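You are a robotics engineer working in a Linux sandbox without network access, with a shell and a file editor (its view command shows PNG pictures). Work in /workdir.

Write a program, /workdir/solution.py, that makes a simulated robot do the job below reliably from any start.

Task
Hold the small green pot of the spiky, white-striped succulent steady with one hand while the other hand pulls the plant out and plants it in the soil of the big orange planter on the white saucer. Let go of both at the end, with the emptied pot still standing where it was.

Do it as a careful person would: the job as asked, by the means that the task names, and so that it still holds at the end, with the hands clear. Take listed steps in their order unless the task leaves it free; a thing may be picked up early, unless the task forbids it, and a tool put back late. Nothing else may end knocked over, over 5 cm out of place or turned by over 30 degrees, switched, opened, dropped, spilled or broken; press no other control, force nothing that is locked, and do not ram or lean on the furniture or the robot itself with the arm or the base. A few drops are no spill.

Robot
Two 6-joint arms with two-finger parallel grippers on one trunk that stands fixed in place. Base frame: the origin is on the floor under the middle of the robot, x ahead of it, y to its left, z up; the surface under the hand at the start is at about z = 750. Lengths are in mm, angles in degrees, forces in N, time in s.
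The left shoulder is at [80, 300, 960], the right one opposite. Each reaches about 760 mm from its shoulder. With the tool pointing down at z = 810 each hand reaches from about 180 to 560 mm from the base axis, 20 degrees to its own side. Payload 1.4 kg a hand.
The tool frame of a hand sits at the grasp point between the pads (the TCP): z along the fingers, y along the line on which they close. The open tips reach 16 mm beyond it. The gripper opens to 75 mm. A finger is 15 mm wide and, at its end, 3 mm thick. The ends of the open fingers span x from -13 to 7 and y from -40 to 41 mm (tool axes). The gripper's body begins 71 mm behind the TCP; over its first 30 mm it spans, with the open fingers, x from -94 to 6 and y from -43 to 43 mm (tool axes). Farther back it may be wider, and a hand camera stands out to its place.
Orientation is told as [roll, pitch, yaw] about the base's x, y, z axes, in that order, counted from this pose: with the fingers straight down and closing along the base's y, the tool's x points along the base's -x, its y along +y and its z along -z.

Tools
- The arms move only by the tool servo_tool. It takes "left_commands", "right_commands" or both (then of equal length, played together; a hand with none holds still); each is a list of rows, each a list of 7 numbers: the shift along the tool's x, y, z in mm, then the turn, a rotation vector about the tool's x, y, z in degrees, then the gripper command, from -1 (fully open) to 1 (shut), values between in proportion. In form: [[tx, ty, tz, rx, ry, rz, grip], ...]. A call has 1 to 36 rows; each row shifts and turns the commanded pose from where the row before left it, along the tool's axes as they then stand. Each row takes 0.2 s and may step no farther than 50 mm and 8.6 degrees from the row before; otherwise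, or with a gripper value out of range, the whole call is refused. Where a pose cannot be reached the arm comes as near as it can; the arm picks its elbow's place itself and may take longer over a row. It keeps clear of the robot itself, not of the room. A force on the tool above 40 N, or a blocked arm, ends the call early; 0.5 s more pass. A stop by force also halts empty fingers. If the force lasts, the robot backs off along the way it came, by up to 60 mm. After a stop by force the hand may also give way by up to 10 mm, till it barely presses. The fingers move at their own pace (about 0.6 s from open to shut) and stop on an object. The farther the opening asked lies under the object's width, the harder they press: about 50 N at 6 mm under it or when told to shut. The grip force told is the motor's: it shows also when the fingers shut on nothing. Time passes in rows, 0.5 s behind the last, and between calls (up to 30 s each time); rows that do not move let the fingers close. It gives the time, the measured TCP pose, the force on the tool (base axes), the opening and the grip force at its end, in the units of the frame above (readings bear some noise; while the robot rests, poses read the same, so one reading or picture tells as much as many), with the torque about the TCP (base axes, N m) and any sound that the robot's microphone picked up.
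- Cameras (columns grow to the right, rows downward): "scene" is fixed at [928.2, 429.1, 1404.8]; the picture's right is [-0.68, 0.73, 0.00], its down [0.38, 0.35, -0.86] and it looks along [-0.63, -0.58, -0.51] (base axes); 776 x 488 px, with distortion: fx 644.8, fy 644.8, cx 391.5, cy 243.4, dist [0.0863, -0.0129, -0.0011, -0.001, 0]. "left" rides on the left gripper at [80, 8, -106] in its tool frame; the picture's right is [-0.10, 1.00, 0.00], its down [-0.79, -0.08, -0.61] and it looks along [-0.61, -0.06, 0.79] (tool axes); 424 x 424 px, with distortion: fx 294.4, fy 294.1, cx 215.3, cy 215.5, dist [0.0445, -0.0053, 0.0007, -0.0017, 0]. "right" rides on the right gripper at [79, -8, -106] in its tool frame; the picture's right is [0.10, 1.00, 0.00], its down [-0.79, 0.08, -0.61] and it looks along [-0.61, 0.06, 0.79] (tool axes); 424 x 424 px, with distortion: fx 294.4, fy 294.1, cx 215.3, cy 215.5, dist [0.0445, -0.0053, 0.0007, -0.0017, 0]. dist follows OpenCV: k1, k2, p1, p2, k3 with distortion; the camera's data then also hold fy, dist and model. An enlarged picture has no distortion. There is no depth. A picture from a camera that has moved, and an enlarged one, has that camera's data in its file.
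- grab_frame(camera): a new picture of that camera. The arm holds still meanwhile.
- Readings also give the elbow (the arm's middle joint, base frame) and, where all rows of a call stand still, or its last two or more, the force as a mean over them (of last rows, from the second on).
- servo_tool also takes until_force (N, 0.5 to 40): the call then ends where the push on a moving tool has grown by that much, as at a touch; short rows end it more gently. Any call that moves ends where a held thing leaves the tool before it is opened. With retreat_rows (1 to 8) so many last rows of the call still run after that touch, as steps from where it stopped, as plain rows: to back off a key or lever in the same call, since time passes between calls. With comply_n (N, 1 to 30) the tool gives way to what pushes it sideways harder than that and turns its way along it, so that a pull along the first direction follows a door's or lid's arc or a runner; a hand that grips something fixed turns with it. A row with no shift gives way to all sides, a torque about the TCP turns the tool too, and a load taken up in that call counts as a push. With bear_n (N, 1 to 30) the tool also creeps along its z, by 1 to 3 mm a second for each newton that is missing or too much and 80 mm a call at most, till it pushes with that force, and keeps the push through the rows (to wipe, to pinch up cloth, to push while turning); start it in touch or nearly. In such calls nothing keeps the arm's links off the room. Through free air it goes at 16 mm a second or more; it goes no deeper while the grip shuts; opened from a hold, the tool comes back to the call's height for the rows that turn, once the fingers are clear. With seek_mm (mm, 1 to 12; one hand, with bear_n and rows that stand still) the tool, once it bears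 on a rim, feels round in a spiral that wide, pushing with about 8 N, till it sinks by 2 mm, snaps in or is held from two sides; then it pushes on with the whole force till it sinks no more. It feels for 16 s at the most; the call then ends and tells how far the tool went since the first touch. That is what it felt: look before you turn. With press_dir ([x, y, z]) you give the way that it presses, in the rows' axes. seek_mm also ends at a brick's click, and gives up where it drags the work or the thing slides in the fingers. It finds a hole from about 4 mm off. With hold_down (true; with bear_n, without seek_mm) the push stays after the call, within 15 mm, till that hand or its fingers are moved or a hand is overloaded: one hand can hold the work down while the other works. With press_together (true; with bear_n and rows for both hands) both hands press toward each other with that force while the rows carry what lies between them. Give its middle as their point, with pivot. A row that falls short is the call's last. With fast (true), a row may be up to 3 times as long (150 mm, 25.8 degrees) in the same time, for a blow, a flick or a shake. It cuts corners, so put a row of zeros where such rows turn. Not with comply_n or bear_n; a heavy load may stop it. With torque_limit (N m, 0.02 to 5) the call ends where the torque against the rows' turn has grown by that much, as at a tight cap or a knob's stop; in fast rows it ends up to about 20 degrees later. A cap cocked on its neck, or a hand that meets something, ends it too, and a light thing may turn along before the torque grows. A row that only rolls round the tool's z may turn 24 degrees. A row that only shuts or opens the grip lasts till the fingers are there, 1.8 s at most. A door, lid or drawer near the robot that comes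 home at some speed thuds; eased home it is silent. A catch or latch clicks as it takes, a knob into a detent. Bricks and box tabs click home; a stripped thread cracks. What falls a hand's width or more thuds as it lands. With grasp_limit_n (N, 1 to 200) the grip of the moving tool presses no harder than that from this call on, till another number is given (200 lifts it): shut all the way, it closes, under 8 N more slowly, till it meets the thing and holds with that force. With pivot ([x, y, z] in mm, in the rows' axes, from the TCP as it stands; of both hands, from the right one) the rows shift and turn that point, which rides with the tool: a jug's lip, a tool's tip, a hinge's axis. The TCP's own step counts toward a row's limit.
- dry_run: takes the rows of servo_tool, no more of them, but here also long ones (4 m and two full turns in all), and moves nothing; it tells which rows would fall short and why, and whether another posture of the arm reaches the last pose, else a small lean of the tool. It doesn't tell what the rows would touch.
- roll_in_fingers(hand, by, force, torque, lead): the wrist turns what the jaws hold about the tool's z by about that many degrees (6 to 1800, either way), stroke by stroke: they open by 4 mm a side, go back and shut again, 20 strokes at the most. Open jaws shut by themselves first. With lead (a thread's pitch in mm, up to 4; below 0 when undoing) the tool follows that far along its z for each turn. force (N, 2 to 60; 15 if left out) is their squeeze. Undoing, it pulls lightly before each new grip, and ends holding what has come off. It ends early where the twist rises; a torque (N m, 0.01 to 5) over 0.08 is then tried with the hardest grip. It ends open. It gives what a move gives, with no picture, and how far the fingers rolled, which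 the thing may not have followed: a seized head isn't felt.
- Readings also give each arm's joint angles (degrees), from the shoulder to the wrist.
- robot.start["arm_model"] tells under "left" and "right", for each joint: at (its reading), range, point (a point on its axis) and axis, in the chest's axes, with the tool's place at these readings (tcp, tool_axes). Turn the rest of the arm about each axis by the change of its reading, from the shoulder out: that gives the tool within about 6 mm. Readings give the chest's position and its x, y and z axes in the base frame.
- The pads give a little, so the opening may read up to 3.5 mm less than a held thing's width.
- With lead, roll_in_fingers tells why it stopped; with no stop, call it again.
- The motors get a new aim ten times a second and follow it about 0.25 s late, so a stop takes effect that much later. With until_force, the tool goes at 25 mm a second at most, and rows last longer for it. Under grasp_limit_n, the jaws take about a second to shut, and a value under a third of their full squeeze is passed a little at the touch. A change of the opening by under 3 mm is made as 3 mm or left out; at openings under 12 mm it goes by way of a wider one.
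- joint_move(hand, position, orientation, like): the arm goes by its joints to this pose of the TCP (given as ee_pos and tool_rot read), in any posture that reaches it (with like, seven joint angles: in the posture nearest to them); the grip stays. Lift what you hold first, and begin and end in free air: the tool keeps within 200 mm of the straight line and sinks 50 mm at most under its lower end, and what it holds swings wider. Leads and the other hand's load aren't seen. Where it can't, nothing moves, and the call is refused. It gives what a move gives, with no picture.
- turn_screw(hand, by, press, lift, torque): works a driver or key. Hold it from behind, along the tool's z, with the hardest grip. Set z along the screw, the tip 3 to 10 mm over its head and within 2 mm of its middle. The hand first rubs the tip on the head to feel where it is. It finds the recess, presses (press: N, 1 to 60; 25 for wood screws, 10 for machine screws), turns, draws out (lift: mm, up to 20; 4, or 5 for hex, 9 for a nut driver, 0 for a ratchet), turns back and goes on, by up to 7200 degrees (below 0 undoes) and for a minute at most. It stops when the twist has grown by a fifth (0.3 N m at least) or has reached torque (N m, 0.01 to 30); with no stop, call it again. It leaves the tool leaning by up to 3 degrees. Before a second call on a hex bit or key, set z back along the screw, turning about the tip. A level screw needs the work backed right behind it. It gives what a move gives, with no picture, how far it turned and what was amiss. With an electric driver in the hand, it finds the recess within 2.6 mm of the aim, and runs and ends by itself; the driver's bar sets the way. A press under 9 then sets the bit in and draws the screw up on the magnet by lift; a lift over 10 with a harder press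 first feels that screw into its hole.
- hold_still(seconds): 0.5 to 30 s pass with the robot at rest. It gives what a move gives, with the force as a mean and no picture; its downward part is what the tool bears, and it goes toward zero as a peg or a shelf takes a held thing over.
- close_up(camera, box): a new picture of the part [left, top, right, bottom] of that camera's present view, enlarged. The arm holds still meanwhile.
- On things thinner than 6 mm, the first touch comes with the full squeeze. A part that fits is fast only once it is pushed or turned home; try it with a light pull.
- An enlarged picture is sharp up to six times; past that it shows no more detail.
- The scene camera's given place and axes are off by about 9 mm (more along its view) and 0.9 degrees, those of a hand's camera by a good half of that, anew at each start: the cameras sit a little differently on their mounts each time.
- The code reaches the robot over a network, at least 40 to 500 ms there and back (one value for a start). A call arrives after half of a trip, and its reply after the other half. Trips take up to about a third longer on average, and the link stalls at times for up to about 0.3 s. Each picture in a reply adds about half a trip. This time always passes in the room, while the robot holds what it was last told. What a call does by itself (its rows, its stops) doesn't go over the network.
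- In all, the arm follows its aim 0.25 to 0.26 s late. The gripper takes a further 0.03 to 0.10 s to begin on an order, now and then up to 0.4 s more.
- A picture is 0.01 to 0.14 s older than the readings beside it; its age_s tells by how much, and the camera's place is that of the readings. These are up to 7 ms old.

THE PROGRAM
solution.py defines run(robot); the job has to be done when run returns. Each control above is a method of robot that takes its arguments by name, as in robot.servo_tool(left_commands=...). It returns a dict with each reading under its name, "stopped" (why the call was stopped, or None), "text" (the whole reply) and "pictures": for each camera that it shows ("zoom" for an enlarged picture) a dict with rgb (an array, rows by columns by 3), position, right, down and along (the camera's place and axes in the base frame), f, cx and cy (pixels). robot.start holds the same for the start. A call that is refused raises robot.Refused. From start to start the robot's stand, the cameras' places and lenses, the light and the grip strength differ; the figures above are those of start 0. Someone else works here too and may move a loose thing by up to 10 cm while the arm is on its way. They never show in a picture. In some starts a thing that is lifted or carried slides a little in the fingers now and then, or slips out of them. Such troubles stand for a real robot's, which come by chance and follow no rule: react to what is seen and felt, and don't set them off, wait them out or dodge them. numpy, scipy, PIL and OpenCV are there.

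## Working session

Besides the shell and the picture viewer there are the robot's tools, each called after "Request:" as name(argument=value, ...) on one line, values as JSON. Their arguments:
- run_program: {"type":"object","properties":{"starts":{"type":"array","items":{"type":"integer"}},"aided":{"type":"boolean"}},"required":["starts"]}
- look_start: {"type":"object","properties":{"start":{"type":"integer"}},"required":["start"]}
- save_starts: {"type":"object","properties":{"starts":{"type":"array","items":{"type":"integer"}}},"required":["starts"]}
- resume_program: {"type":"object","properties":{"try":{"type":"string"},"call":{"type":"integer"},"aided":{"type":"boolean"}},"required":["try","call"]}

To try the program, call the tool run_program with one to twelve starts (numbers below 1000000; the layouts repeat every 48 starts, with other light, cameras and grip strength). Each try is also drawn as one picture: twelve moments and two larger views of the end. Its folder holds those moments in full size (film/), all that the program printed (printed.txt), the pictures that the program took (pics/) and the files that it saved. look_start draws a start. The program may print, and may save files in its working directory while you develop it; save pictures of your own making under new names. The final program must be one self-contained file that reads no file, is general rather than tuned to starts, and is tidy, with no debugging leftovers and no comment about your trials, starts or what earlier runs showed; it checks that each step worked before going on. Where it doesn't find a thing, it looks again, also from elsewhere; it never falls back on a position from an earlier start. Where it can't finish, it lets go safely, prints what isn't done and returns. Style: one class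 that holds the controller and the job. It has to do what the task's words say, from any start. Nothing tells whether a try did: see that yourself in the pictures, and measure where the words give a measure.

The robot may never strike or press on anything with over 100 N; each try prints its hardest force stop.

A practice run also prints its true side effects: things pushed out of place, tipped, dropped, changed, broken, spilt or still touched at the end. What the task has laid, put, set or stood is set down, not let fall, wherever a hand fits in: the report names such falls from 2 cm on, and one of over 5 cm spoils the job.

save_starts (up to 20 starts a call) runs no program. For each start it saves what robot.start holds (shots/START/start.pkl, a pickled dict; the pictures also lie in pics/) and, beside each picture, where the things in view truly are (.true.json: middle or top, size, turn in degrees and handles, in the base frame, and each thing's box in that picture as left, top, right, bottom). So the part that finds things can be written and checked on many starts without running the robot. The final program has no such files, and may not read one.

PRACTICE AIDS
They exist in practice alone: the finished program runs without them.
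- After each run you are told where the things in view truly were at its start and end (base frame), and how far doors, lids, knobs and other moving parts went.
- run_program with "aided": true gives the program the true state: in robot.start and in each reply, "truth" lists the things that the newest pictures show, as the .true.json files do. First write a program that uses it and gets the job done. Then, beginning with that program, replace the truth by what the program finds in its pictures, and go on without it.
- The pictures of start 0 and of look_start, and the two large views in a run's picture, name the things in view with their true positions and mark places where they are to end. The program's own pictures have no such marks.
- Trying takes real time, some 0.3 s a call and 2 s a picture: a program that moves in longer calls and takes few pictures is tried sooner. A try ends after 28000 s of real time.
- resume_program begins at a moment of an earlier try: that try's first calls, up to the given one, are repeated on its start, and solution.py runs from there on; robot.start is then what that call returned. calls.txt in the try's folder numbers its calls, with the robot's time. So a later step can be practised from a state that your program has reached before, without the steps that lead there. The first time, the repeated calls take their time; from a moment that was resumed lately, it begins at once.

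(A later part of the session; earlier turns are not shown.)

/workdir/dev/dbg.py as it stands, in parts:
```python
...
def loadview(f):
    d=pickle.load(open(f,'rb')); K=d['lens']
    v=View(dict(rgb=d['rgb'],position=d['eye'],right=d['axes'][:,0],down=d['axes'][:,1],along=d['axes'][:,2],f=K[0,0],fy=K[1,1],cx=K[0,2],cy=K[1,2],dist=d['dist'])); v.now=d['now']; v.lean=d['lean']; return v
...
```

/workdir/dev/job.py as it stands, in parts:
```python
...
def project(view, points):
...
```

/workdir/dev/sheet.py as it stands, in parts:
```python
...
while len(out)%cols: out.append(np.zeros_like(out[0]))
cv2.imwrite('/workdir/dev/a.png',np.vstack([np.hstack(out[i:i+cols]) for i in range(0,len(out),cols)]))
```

```bash
cd /workdir; cat runs/016_start0/log.txt | cut -c1-330; echo; cat runs/016_start1/log.txt runs/016_start3/log.txt | cut -c1-400
```

```text
[0 #0] start pot [510, 50, 779] y-90 t0 z750 | plant [510, 48, 806] y-90 t0 z753 | jade [472, -151, 841] y-90 t0 z757 | planter [515, -199, 815] y-90 t0 z754
[1 #1] jaws left -> 26.40 
[3 #3] jaws left -> 75.00 
[3 #4] find_fingers left -> True [-7.1 -2.2 -0.8] 
[4 #5] jaws right -> 25.80 
[6 #7] jaws right -> 74.80 
[6 #8] find_fingers right -> True [-1.1  1.9 -1.2] 
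[6 #10]     fit 1 planter 0.79 [ 505.9 -195.9  767.3] R[-1.   0.8 -2.8]
[6 #10] spot scene planter -> ([ 496.1 -210.4  754. ] -2.80) 
[12 #13]     fit 2 planter 0.61 [ 516.4 -183.5  756.1] R[3.6 0.1 1.6]
[12 #13] measure right planter -> ([ 517.3 -198.8  752.2] 1.60) lean R[3.6 0.2 0. ] 
[18 #18]     fit 3 planter 0.46 [ 515.6 -188.2  764.8] R[ 4.3 -1.5  3.3]
[18 #18] measure right planter -> ([ 511.  -202.7  758.8] 3.26) lean R[ 4.4 -1.4  0. ] 
[21 #19] survey_planter -> None [ 511.  -202.7  758.8] [  6.8 -14.5  -0. ] 47.48 pot [510, 50, 779] y-90 t0 z750 | plant [510, 48, 806] y-90 t0 z753 | jade [472, -151, 841] y-90 t0 z757 | planter [515, -199, 815] y-90 t0 z754
[21 #21]     fit 4 pot 0.79 [493.2  42.6 749.5] R[-0.8  0.4 -0.1]
[21 #21] spot scene pot -> ([493.6  42.9 750. ] -0.06) 
[34 #30]     fit 5 pot 0.65 [509.7  48.2 750.6] R[-0.3 -2.9 -0.3]
[34 #30] measure left pot -> ([505.   48.6 749.4] -0.28) lean R[-0.3 -2.9  0. ] 
[37 #34]     fit 6 pot 0.75 [507.9  46.6 750.1] R[-0.5 -2.9 -0.3]
[37 #34] measure left pot -> ([505.1  47.1 749.2] -0.28) lean R[-0.5 -2.9  0. ] 
[47 #40] jaws left -> 45.20 
[47 #40] hold_pot -> None 45.20 74.80 pot [509, 50, 779] y-89 t0 z750 | plant [509, 47, 806] y-89 t0 z753 | jade [472, -151, 841] y-90 t0 z757 | planter [515, -199, 815] y-90 t0 z754
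[53 #45]     fit 7 pot 0.71 [511.6  62.  752.3] R[1.8 1.  2.5]
[53 #45] measure right pot -> ([514.1  57.6 751.4] 2.50) lean R[1.8 1.  0. ] 
[56 #49]     fit 8 pot 0.81 [511.   58.9 753.2] R[1.6 0.2 2.5]
[56 #49] measure right pot -> ([511.4  56.5 752.2] 2.54) lean R[1.6 0.3 0. ] 
[59 #53]     fit 9 pot 0.73 [511.9  57.8 753. ] R[1.5 0.3 2.7]
[59 #53] measure right pot -> ([512.4  55.7 752.6] 2.72) lean R[1.5 0.3 0. ] 
[68 #60] jaws right -> 57.20 
[68 #60] grip_plant -> None 45.20 57.20 pot [509, 49, 779] y-89 t0 z750 | plant [509, 45, 807] y-88 t1 z753 | jade [472, -151, 841] y-90 t0 z757 | planter [515, -199, 815] y-90 t0 z754
[80 #68] pull_out -> None 45.20 57.20 pot [507, 48, 782] y-90 t1 z752 | plant [508, 41, 874] y-89 t1 z821 | jade [472, -151, 841] y-90 t0 z757 | planter [515, -199, 815] y-90 t0 z754
[88 #70] carry -> None 45.20 57.20 pot [508, 49, 779] y-89 t0 z750 | plant [515, -223, 1009] y-82 t4 z954 | jade [472, -151, 841] y-90 t0 z757 | planter [515, -199, 815] y-90 t0 z754
[91 #72] rim_height -> None tcp [ 519.9 -213.8  954.2] cmd [ 1.2  0.3 -1.4] 57.20 pot [508, 49, 779] y-89 t0 z750 | plant [517, -223, 917] y-82 t4 z862 | jade [472, -151, 841] y-90 t0 z757 | planter [515, -199, 815] y-90 t0 z754
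[96 #74] rim_height -> None tcp [ 517.8 -212.   936.9] cmd [ 4.3 -1.3  3.9] 57.20 pot [508, 49, 779] y-89 t0 z750 | plant [516, -220, 901] y-81 t4 z845 | jade [472, -151, 841] y-90 t0 z757 | planter [515, -199, 815] y-90 t0 z754
[101 #76] rim_height -> None tcp [ 521.5 -213.1  927.8] cmd [ 3.1 -1.4  1. ] 57.20 pot [508, 49, 779] y-89 t0 z750 | plant [519, -222, 891] y-81 t4 z835 | jade [472, -151, 841] y-90 t0 z757 | planter [515, -199, 815] y-90 t0 z754
[107 #78] rim_height -> None tcp [ 522.5 -213.8  919.1] cmd [ 1.8 -1.  -2.3] 57.20 pot [508, 48, 779] y-90 t0 z750 | plant [520, -222, 882] y-81 t4 z826 | jade [472, -151, 841] y-90 t0 z757 | planter [515, -199, 815] y-90 t0 z754
[112 #80] rim_height -> None tcp [ 521.8 -214.   908.3] cmd [ 1.5 -0.6 -3.5] 57.20 pot [508, 48, 779] y-90 t0 z750 | plant [520, -223, 872] y-81 t4 z816 | jade [472, -151, 841] y-90 t0 z758 | planter [515, -199, 815] y-90 t0 z754
[117 #82] rim_height -> 881.02 tcp [ 522.3 -213.3  897.5] cmd [ 0.5 -0.9 -4.7] 57.20 pot [508, 48, 779] y-90 t0 z750 | plant [520, -222, 861] y-81 t4 z804 | jade [472, -151, 841] y-90 t0 z758 | planter [514, -199, 815] y-90 t0 z754
[123 #84] rim_height -> 880.24 tcp [ 522.3 -213.2  888.4] cmd [-0.3 -1.2 -7.6] 57.20 pot [508, 48, 779] y-90 t0 z750 | plant [521, -222, 852] y-81 t5 z796 | jade [472, -151, 841] y-90 t0 z758 | planter [514, -200, 815] y-90 t0 z754
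[128 #86] rim_height -> 879.49 tcp [ 522.7 -212.7  884.2] cmd [-1.6 -2.  -9.6] 57.20 pot [508, 48, 779] y-90 t0 z750 | plant [521, -221, 847] y-81 t5 z791 | jade [472, -151, 841] y-90 t0 z758 | planter [514, -200, 815] y-90 t0 z754
[133 #88] rim_height -> 879.52 tcp [ 521.7 -213.   881.2] cmd [-1.8 -2.3 -9.3] 57.20 pot [508, 48, 779] y-90 t0 z750 | plant [520, -221, 845] y-81 t5 z788 | jade [472, -151, 841] y-90 t0 z758 | planter [514, -200, 815] y-90 t0 z754
[133 #88] plant -> None 45.20 57.20 pot [508, 48, 779] y-90 t0 z750 | plant [520, -221, 845] y-81 t5 z788 | jade [472, -151, 841] y-90 t0 z758 | planter [514, -200, 815] y-90 t0 z754
[136 #90] jaws right -> 75.00 
[142 #93] release_plant -> None 45.20 75.00 pot [508, 48, 779] y-90 t0 z750 | plant [521, -221, 853] y-81 t4 z797 | jade [472, -150, 841] y-92 t0 z758 | planter [514, -199, 815] y-90 t0 z754
[145 #95] jaws left -> 75.00 
[149 #96] release_pot -> None 75.00 75.00 pot [509, 48, 779] y-90 t0 z750 | plant [522, -221, 853] y-81 t4 z797 | jade [472, -150, 841] y-92 t0 z758 | planter [514, -199, 815] y-90 t0 z754
[149 #96] end pot [509, 48, 779] y-90 t0 z750 | plant [522, -221, 853] y-81 t4 z797 | jade [472, -150, 841] y-92 t0 z758 | planter [514, -199, 815] y-90 t0 z754

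[0 #0] start pot [610, 150, 779] y-90 t0 z750 | plant [610, 148, 806] y-90 t0 z753 | jade [572, -51, 841] y-90 t0 z757 | planter [615, -99, 815] y-90 t0 z754
[1 #1] jaws left -> 26.50 
[3 #3] jaws left -> 75.00 
[3 #4] find_fingers left -> True [-1.4  0.2  8.2] 
[4 #5] jaws right -> 26.20 
[5 #7] jaws right -> 75.00 
[5 #8] find_fingers right -> True [-1.8 -2.1 -1.4] 
[5 #10]     fit 1 planter 0.62 [ 611.5 -117.8  771.3] R[ 0.3 -0.5 -2.6]
[5 #10] spot scene planter -> ([ 620.1 -111.2  754. ] -2.56) 
[12 #13]     fit 2 planter 0.66 [613.5 -91.1 751.8] R[ 1.4  0.6 -0. ]
[12 #13] measure right planter -> ([616.3 -97.4 750.7] -0.03) lean R[1.4 0.6 0. ] 
[17 #18]     fit 3 planter 0.50 [611.5 -98.6 745.6] R[-2.1  5.2  1.8]
[17 #18] measure right planter -> ([629.5 -90.8 753.8] 1.82) lean R[-2.2  5.2  0. ] 
[19 #19] survey_planter -> None [629.5 -90.8 753.8] [  4.  -15.5  -0. ] 35.02 pot [610, 150, 779] y-90 t0 z750 | plant [610, 148, 806] y-90 t0 z753 | jade [572, -51, 841] y-90 t0 z757 | planter [615, -99, 815] y-90 t0 z754
[19 #21]     fit 4 pot 0.81 [613.  136.8 749.2] R[-0.7 -0.4  0.3]
[19 #21] spot scene pot -> ([612.6 136.3 750. ] 0.26) 
[29 #26]     fit 5 pot 0.78 [612.7 145.6 744.5] R[-0.7  4.2 -1.1]
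[29 #26] measure left pot -> ([619.8 146.7 744.5] -1.14) lean R[-0.7  4.2  0. ] 
[32 #30]     fit 6 pot 0.88 [614.6 146.2 743.9] R[-0.7  3.9 -0.7]
[32 #30] measure left pot -> ([618.2 146.8 743.8] -0.66) lean R[-0.7  3.9  0. ] 
[40 #37] hold_pot RAISED Trouble('the left hand is held back') pot [610, 150, 779] y-90 t0 z750 | plant [610, 148, 806] y-90 t0 z753 | jade [572, -51, 841] y-90 t0 z757 | planter [615, -99, 815] y-90 t0 z754
[40 #37] end pot [610, 150, 779] y-90 t0 z750 | plant [610, 148, 806] y-90 t0 z753 | jade [572, -51, 841] y-90 t0 z757 | planter [615, -99, 815] y-90 t0 z754
[0 #0] start pot [610, 100, 779] y-90 t0 z750 | plant [610, 98, 806] y-90 t0 z753 | jade [572, -101, 841] y-90 t0 z757 | planter [615, -149, 815] y-90 t0 z754
[1 #1] jaws left -> 26.40 
[3 #3] jaws left -> 75.00 
[3 #4] find_fingers left -> True [-1.5  5.6  1.6] 
[4 #5] jaws right -> 26.20 
[6 #7] jaws right -> 75.00 
[6 #8] find_fingers right -> True [ 3.8 -1.2 -0.2] 
[6 #10]     fit 1 planter 0.43 [ 605.3 -156.8  768.4] R[1.  0.1 2.2]
[6 #11]     fit 2 planter 0.00 [ 148789.5  350836.9 -494298.9] R[-0. -0. -0.]
[6 #12]     fit 3 planter 0.07 [676.6 -17.6 760.7] R[-0.1 -0.1 -1.8]
[6 #13]     fit 4 planter 0.00 [509.4 -12.4 720.2] R[0. 0. 0.]
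[6 #13] spot scene planter -> ([ 608.1 -147.4  754. ] 2.21) 
[15 #16]     fit 5 planter 0.59 [ 623.9 -138.7  759.7] R[ 2.9 -1.4  3. ]
[15 #16] measure right planter -> ([ 618.4 -151.3  754.7] 3.00) lean R[ 2.9 -1.3  0. ] 
[21 #21]     fit 6 planter 0.51 [ 617.  -136.3  767.2] R[ 3.5 -0.5  0.5]
[21 #21] measure right planter -> ([ 615.4 -147.8  763.2] 0.54) lean R[ 3.5 -0.5  0. ] 
[23 #22] survey_planter -> None [ 615.4 -147.8  763.2] [  4.  -15.5  -0. ] 34.94 pot [610, 100, 779] y-90 t0 z750 | plant [610, 98, 806] y-90 t0 z753 | jade [572, -101, 841] y-90 t0 z757 | planter [615, -149, 815] y-90 t0 z754
[23 #24]     fit 7 pot 0.32 [628.2  18.3 686.9] R[ -0.5   6.1 -26.3]
[23 #25]     fit 8 pot 0.29 [605.4  98.2 756.7] R[-0.1  0.8 -0.4]
[23 #26]     fit 9 pot 0.18 [540.8 -74.  933.7] R[  0.6   0.6 -30.5]
[23 #27]     fit 10 pot 0.07 [603.2 134.9 661.2] R[-0.   0.5 37.5]
[23 #27] spot scene pot -> None 
[23 #27] hold_pot RAISED Trouble("the small green pot wasn't found") pot [610, 100, 779] y-90 t0 z750 | plant [610, 98, 806] y-90 t0 z753 | jade [572, -101, 841] y-90 t0 z757 | planter [615, -149, 815] y-90 t0 z754
[23 #27] end pot [610, 100, 779] y-90 t0 z750 | plant [610, 98, 806] y-90 t0 z753 | jade [572, -101, 841] y-90 t0 z757 | planter [615, -149, 815] y-90 t0 z754
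```

View /workdir/runs/016_start0/film.png

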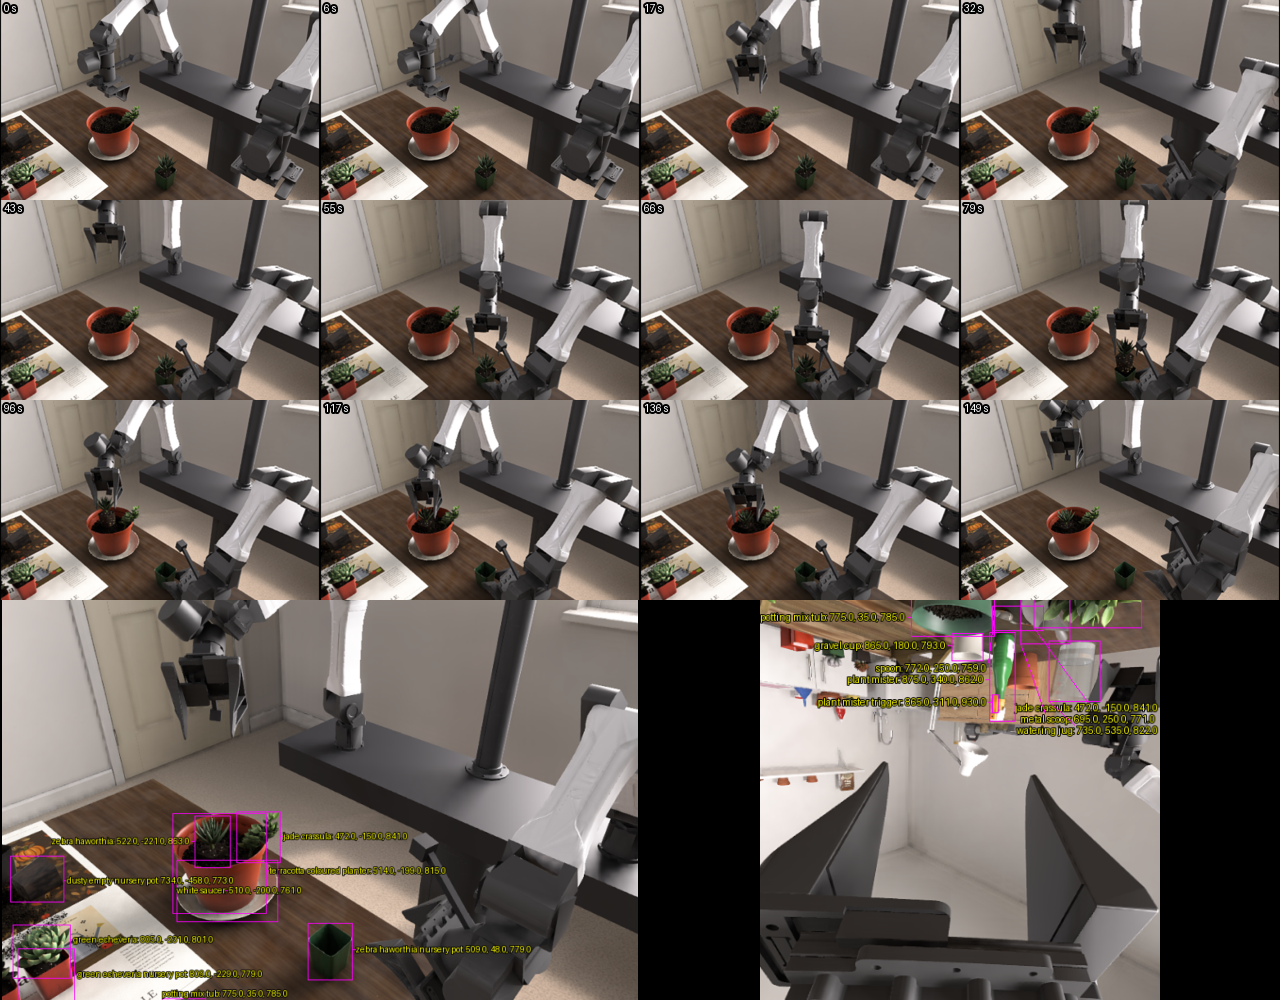

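```bash
cd /workdir; cat > dev/ms.py <<'E'
import sys,glob,cv2,numpy as np
fs=[f for a in sys.argv[2:] for f in sorted(glob.glob('/workdir/runs/'+a))]; cols=int(sys.argv[1]); W=min(1600//cols,530)
out=[]
for f in fs:
    im=cv2.imread(f); k=W/max(im.shape[:2]); im=cv2.resize(im,None,fx=k,fy=k,interpolation=cv2.INTER_AREA if k<1 else cv2.INTER_CUBIC)
    c=np.zeros((W,W,3),np.uint8); c[:im.shape[0],:im.shape[1]]=im[:W,:W]; cv2.putText(c,f[14:-4].replace('start','s').replace('pics/',''),(4,14),0,.45,(0,255,255),1); out.append(c)
while len(out)%cols: out.append(0*out[0])
cv2.imwrite('/workdir/dev/a.png',np.vstack([np.hstack(out[i:i+cols]) for i in range(0,len(out),cols)]))
E
python dev/ms.py 4 '016_start0/m0[23].png' '016_start1/m0[2356].png' '016_start2/m0[23].png' '016_start3/m0[568].png' '016_start3/pics/02*scene.png'; tail -12 runs/016_start2/log.txt | cut -c1-250
```

```text
[103 #80] rim_height -> None tcp [ 535.7 -110.6  904. ] cmd [ 2.7 -0.5 -5.3] 54.60 pot [508, 148, 785] y-89 t1 z756 | plant [518, -127, 890] y-92 t4 z834 | jade [472, -51, 841] y-90 t0 z757 | planter [515, -99, 815] y-90 t0 z754
[109 #82] rim_height -> None tcp [ 535.  -110.3  894.2] cmd [ 2.6 -2.  -7.5] 53.70 pot [508, 148, 785] y-89 t1 z756 | plant [519, -129, 884] y-92 t7 z827 | jade [472, -51, 841] y-90 t0 z758 | planter [515, -99, 815] y-90 t0 z754
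[115 #84] rim_height -> 859.14 tcp [ 536.2 -112.2  886. ] cmd [  1.1  -1.4 -11.3] 53.70 pot [508, 148, 786] y-89 t1 z756 | plant [521, -131, 876] y-92 t7 z818 | jade [472, -51, 841] y-90 t0 z758 | planter [515, -100, 815] y-90 t0 z754
[121 #86] rim_height -> 858.50 tcp [ 537.3 -112.2  877.7] cmd [ -1.1  -1.3 -15. ] 53.70 pot [508, 148, 786] y-89 t1 z756 | plant [522, -131, 867] y-92 t7 z810 | jade [472, -51, 841] y-90 t0 z758 | planter [515, -100, 815] y-90 t0 z754
[126 #88] rim_height -> 858.33 tcp [ 534.5 -110.5  867.9] cmd [ -0.3  -3.  -15.2] 52.60 pot [508, 148, 786] y-89 t1 z756 | plant [521, -131, 860] y-93 t10 z801 | jade [472, -52, 841] y-89 t0 z758 | planter [515, -100, 815] y-90 t0 z754
[132 #90] rim_height -> 857.65 tcp [ 535.5 -109.7  862.1] cmd [ -1.2  -5.  -17. ] 52.60 pot [508, 148, 786] y-89 t1 z756 | plant [522, -131, 855] y-93 t11 z795 | jade [472, -52, 841] y-89 t0 z758 | planter [515, -100, 815] y-90 t0 z754
[132 #90] plant -> None 46.00 52.60 pot [508, 148, 786] y-89 t1 z756 | plant [522, -131, 855] y-93 t11 z795 | jade [472, -52, 841] y-89 t0 z758 | planter [515, -100, 815] y-90 t0 z754
[135 #92] jaws right -> 74.60 
[141 #95] release_plant -> None 46.00 74.60 pot [508, 148, 786] y-89 t1 z757 | plant [517, -129, 861] y-95 t16 z800 | jade [472, -52, 841] y-89 t0 z758 | planter [515, -100, 815] y-90 t0 z754
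[144 #97] jaws left -> 74.80 
[147 #98] release_pot -> None 74.80 74.60 pot [510, 148, 779] y-89 t0 z750 | plant [517, -129, 861] y-95 t16 z800 | jade [472, -52, 841] y-89 t0 z758 | planter [515, -100, 815] y-90 t0 z754
[147 #98] end pot [510, 148, 779] y-89 t0 z750 | plant [517, -129, 861] y-95 t16 z800 | jade [472, -52, 841] y-89 t0 z758 | planter [515, -100, 815] y-90 t0 z754
```

View /workdir/dev/a.png

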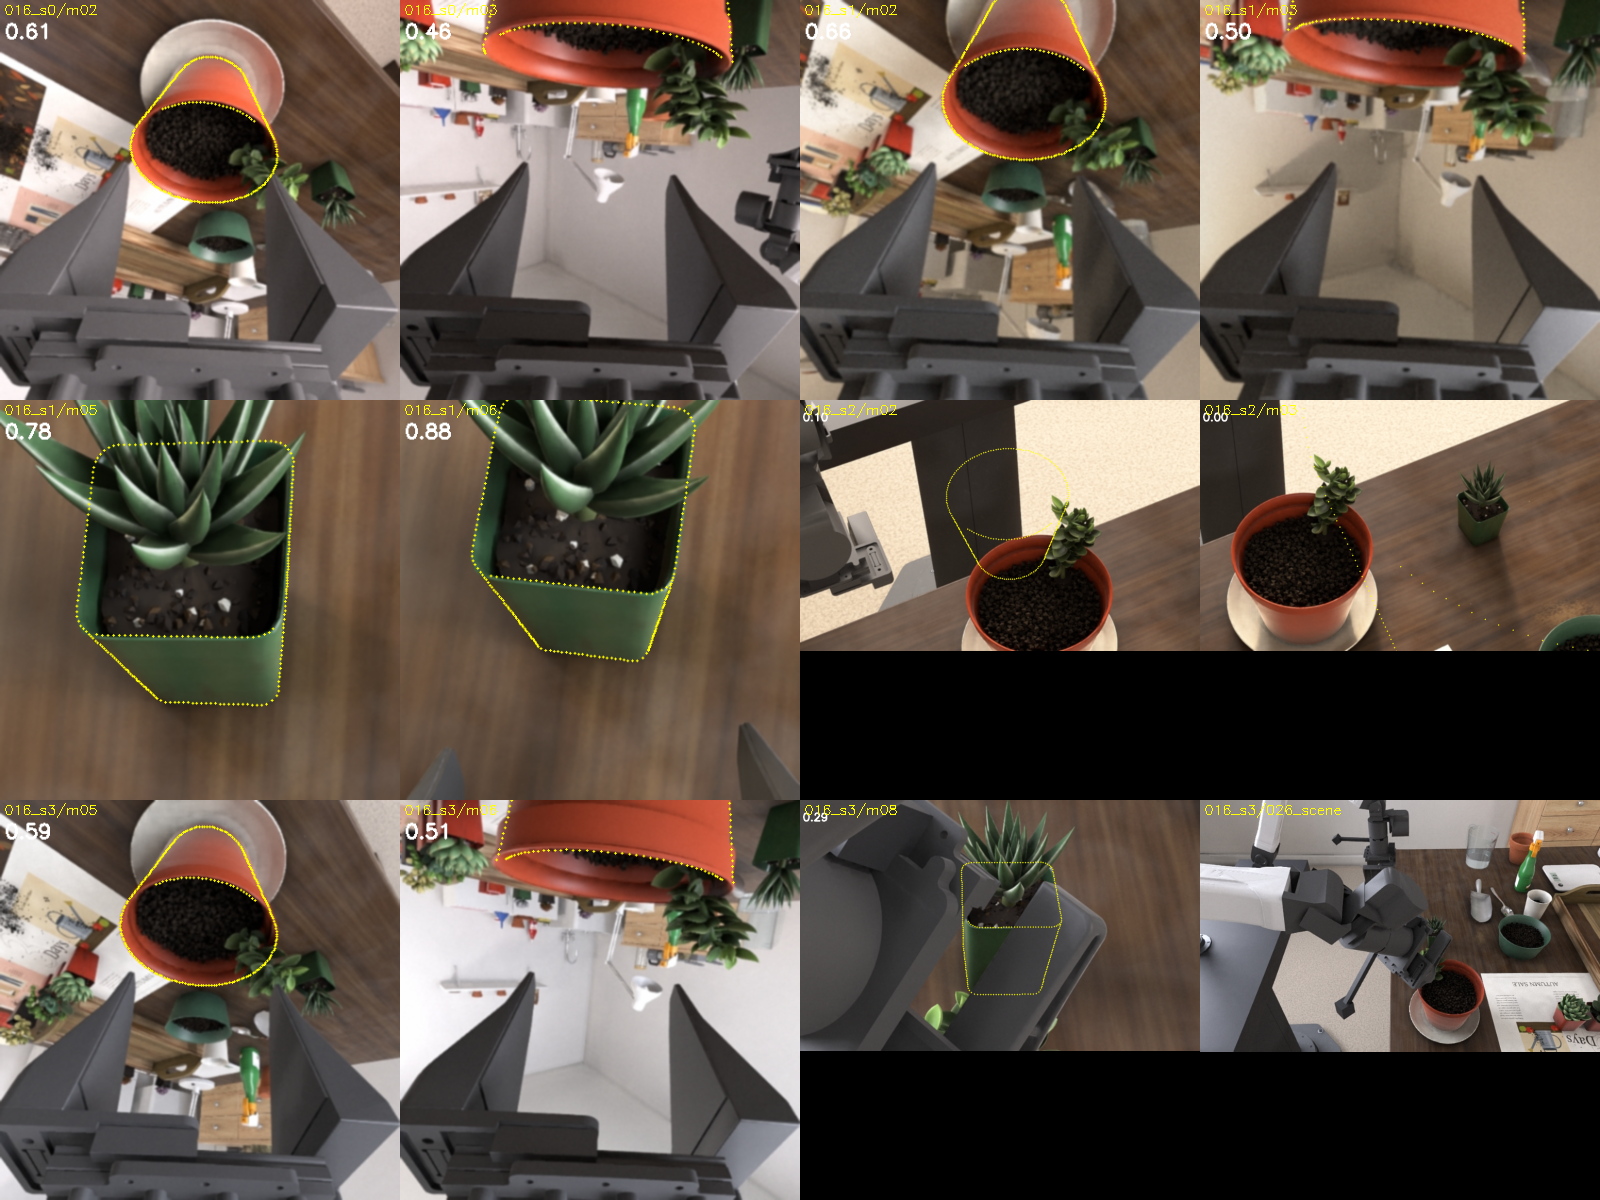

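```bash
cd /workdir; grep -v '   fit' runs/016_start2/log.txt | sed -n '8,27p' | cut -c1-250; ls runs/016_start2/pics | grep png | tail -14 | tr '\n' ' '; python dev/ms.py 4 '016_start2/pics/0[789]*right.png' '016_start2/film/*1[01]*.png'
```

```text
[5 #13] spot scene planter -> ([ 507.3 -110.5  754. ] 0.69) 
[14 #16] measure right planter -> ([ 515.7 -102.2  747.6] -2.40) lean R[-1.6  4.1  0. ] 
[19 #21] measure right planter -> ([ 525.3 -100.6  738.2] 1.61) lean R[-1.5  2.7  0. ] 
[22 #22] survey_planter -> None [ 525.3 -100.6  738.2] [  5.7 -14.9  -0. ] 43.45 pot [510, 150, 779] y-90 t0 z750 | plant [510, 148, 806] y-90 t0 z753 | jade [472, -51, 841] y-90 t0 z757 | planter [515, -99, 815] y-90 t0 z754
[22 #24] spot scene pot -> ([504.5 141.9 750. ] -0.09) 
[30 #29] measure left pot -> ([507.5 146.4 747.8] -2.08) lean R[-0.8 -0.4  0. ] 
[33 #33] measure left pot -> ([506.5 145.6 749. ] -2.43) lean R[-1.  -0.6  0. ] 
[42 #40] jaws left -> 46.00 
[42 #40] hold_pot -> None 46.00 75.00 pot [507, 150, 779] y-89 t0 z750 | plant [507, 147, 806] y-89 t0 z753 | jade [472, -51, 841] y-90 t0 z757 | planter [515, -99, 815] y-90 t0 z754
[48 #45] measure right pot -> ([526.6 147.5 738.5] 2.79) lean R[-4.4  2.3  0. ] 
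[51 #49] measure right pot -> ([526.7 148.4 736.8] 1.93) lean R[-4.3  1.8  0. ] 
[54 #53] measure right pot -> ([526.8 148.7 737.3] 2.04) lean R[-4.3  1.9  0. ] 
[60 #58] jaws right -> 56.80 
[60 #58] grip_plant -> None 46.00 56.80 pot [507, 150, 780] y-89 t1 z750 | plant [508, 145, 808] y-89 t3 z752 | jade [472, -51, 841] y-90 t0 z757 | planter [515, -99, 815] y-90 t0 z754
[72 #66] pull_out -> None 46.00 56.80 pot [507, 148, 785] y-89 t1 z756 | plant [508, 142, 873] y-89 t2 z819 | jade [472, -51, 841] y-90 t0 z757 | planter [515, -99, 815] y-90 t0 z754
[81 #69] carry -> None 46.00 56.10 pot [507, 149, 785] y-89 t1 z755 | plant [515, -121, 1027] y-88 t5 z971 | jade [472, -51, 841] y-90 t0 z757 | planter [515, -99, 815] y-90 t0 z754
[86 #74] rim_height -> None tcp [ 534.4 -112.7  930.9] cmd [5.5 0.4 3.8] 56.10 pot [508, 149, 785] y-89 t1 z755 | plant [515, -123, 914] y-88 t5 z858 | jade [472, -51, 841] y-90 t0 z757 | planter [515, -99, 815] y-90 t0 z754
[92 #76] rim_height -> None tcp [ 537.1 -112.7  923.6] cmd [ 3.   0.9 -0.9] 56.10 pot [508, 149, 785] y-89 t1 z756 | plant [519, -123, 907] y-88 t5 z851 | jade [472, -51, 841] y-90 t0 z757 | planter [515, -99, 815] y-90 t0 z754
[98 #78] rim_height -> None tcp [ 534.5 -112.4  912. ] cmd [ 3.7  1.  -1.3] 55.20 pot [508, 148, 785] y-89 t1 z756 | plant [515, -125, 895] y-92 t5 z839 | jade [472, -51, 841] y-90 t0 z757 | planter [515, -99, 815] y-90 t0 z754
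[103 #80] rim_height -> None tcp [ 535.7 -110.6  904. ] cmd [ 2.7 -0.5 -5.3] 54.60 pot [508, 148, 785] y-89 t1 z756 | plant [518, -127, 890] y-92 t4 z834 | jade [472, -51, 841] y-90 t0 z757 | planter [515, -99, 815] y-90 t0 z754
052_zoom.png 055_right.png 056_zoom.png 060_right.png 061_zoom.png 087_right.png 090_right.png 093_right.png 096_right.png 099_right.png 102_right.png 104_right.png 107_right.png 109_right.png 
```

View /workdir/dev/a.png

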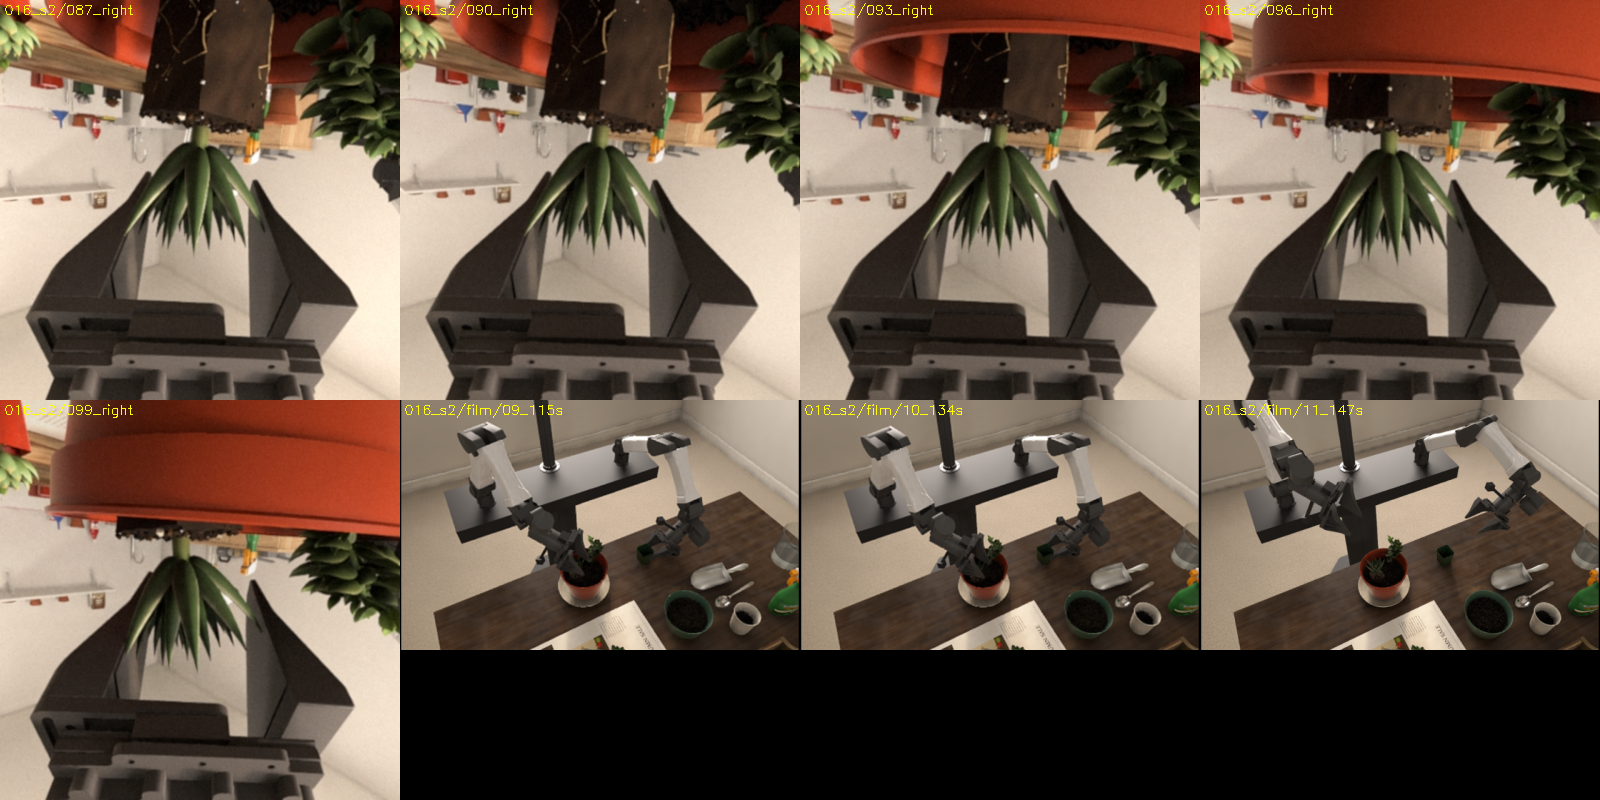

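```bash
cd /workdir/dev; ls ../runs/011_start11/v*left*; python - <<'E'
from dbg import *
ims=[]
for f in ('v19_left','v22_left'):
    try: v=loadview(f'../runs/011_start11/{f}.pkl')
    except Exception as e: print(e); continue
    tcp=np.array(v.now['left_ee_pos']); L=v.lean['left']; foot=np.array([567.9,94.3,739.2])
    X,Y=np.meshgrid(np.linspace(-50,50,750),np.linspace(50,-50,750))
    P=tcp+(foot+np.stack([X,Y,0*X+92],-1)-tcp)@L.T
    uv=v.project(P).astype(np.float32); im=cv2.remap(v.rgb[:,:,::-1],uv[...,0],uv[...,1],cv2.INTER_CUBIC)
    im=np.uint8(255*(im/255.)**.7)
    for r in (10,20,30): cv2.circle(im,(375,375),int(r*7.5),(0,255,255),1)
    ims.append(im)
cv2.imwrite('a.png',np.hstack(ims))
E
```

```text
../runs/011_start11/v00_left.pkl
../runs/011_start11/v01_left.pkl
../runs/011_start11/v04_left.pkl
../runs/011_start11/v05_left.pkl
../runs/011_start11/v06_left.pkl
../runs/011_start11/v07_left.pkl
../runs/011_start11/v08_left.pkl
../runs/011_start11/v09_left.pkl
../runs/011_start11/v18_left.pkl
../runs/011_start11/v20_left.pkl
../runs/011_start11/v22_left.pkl
[Errno 2] No such file or directory: '../runs/011_start11/v19_left.pkl'
```

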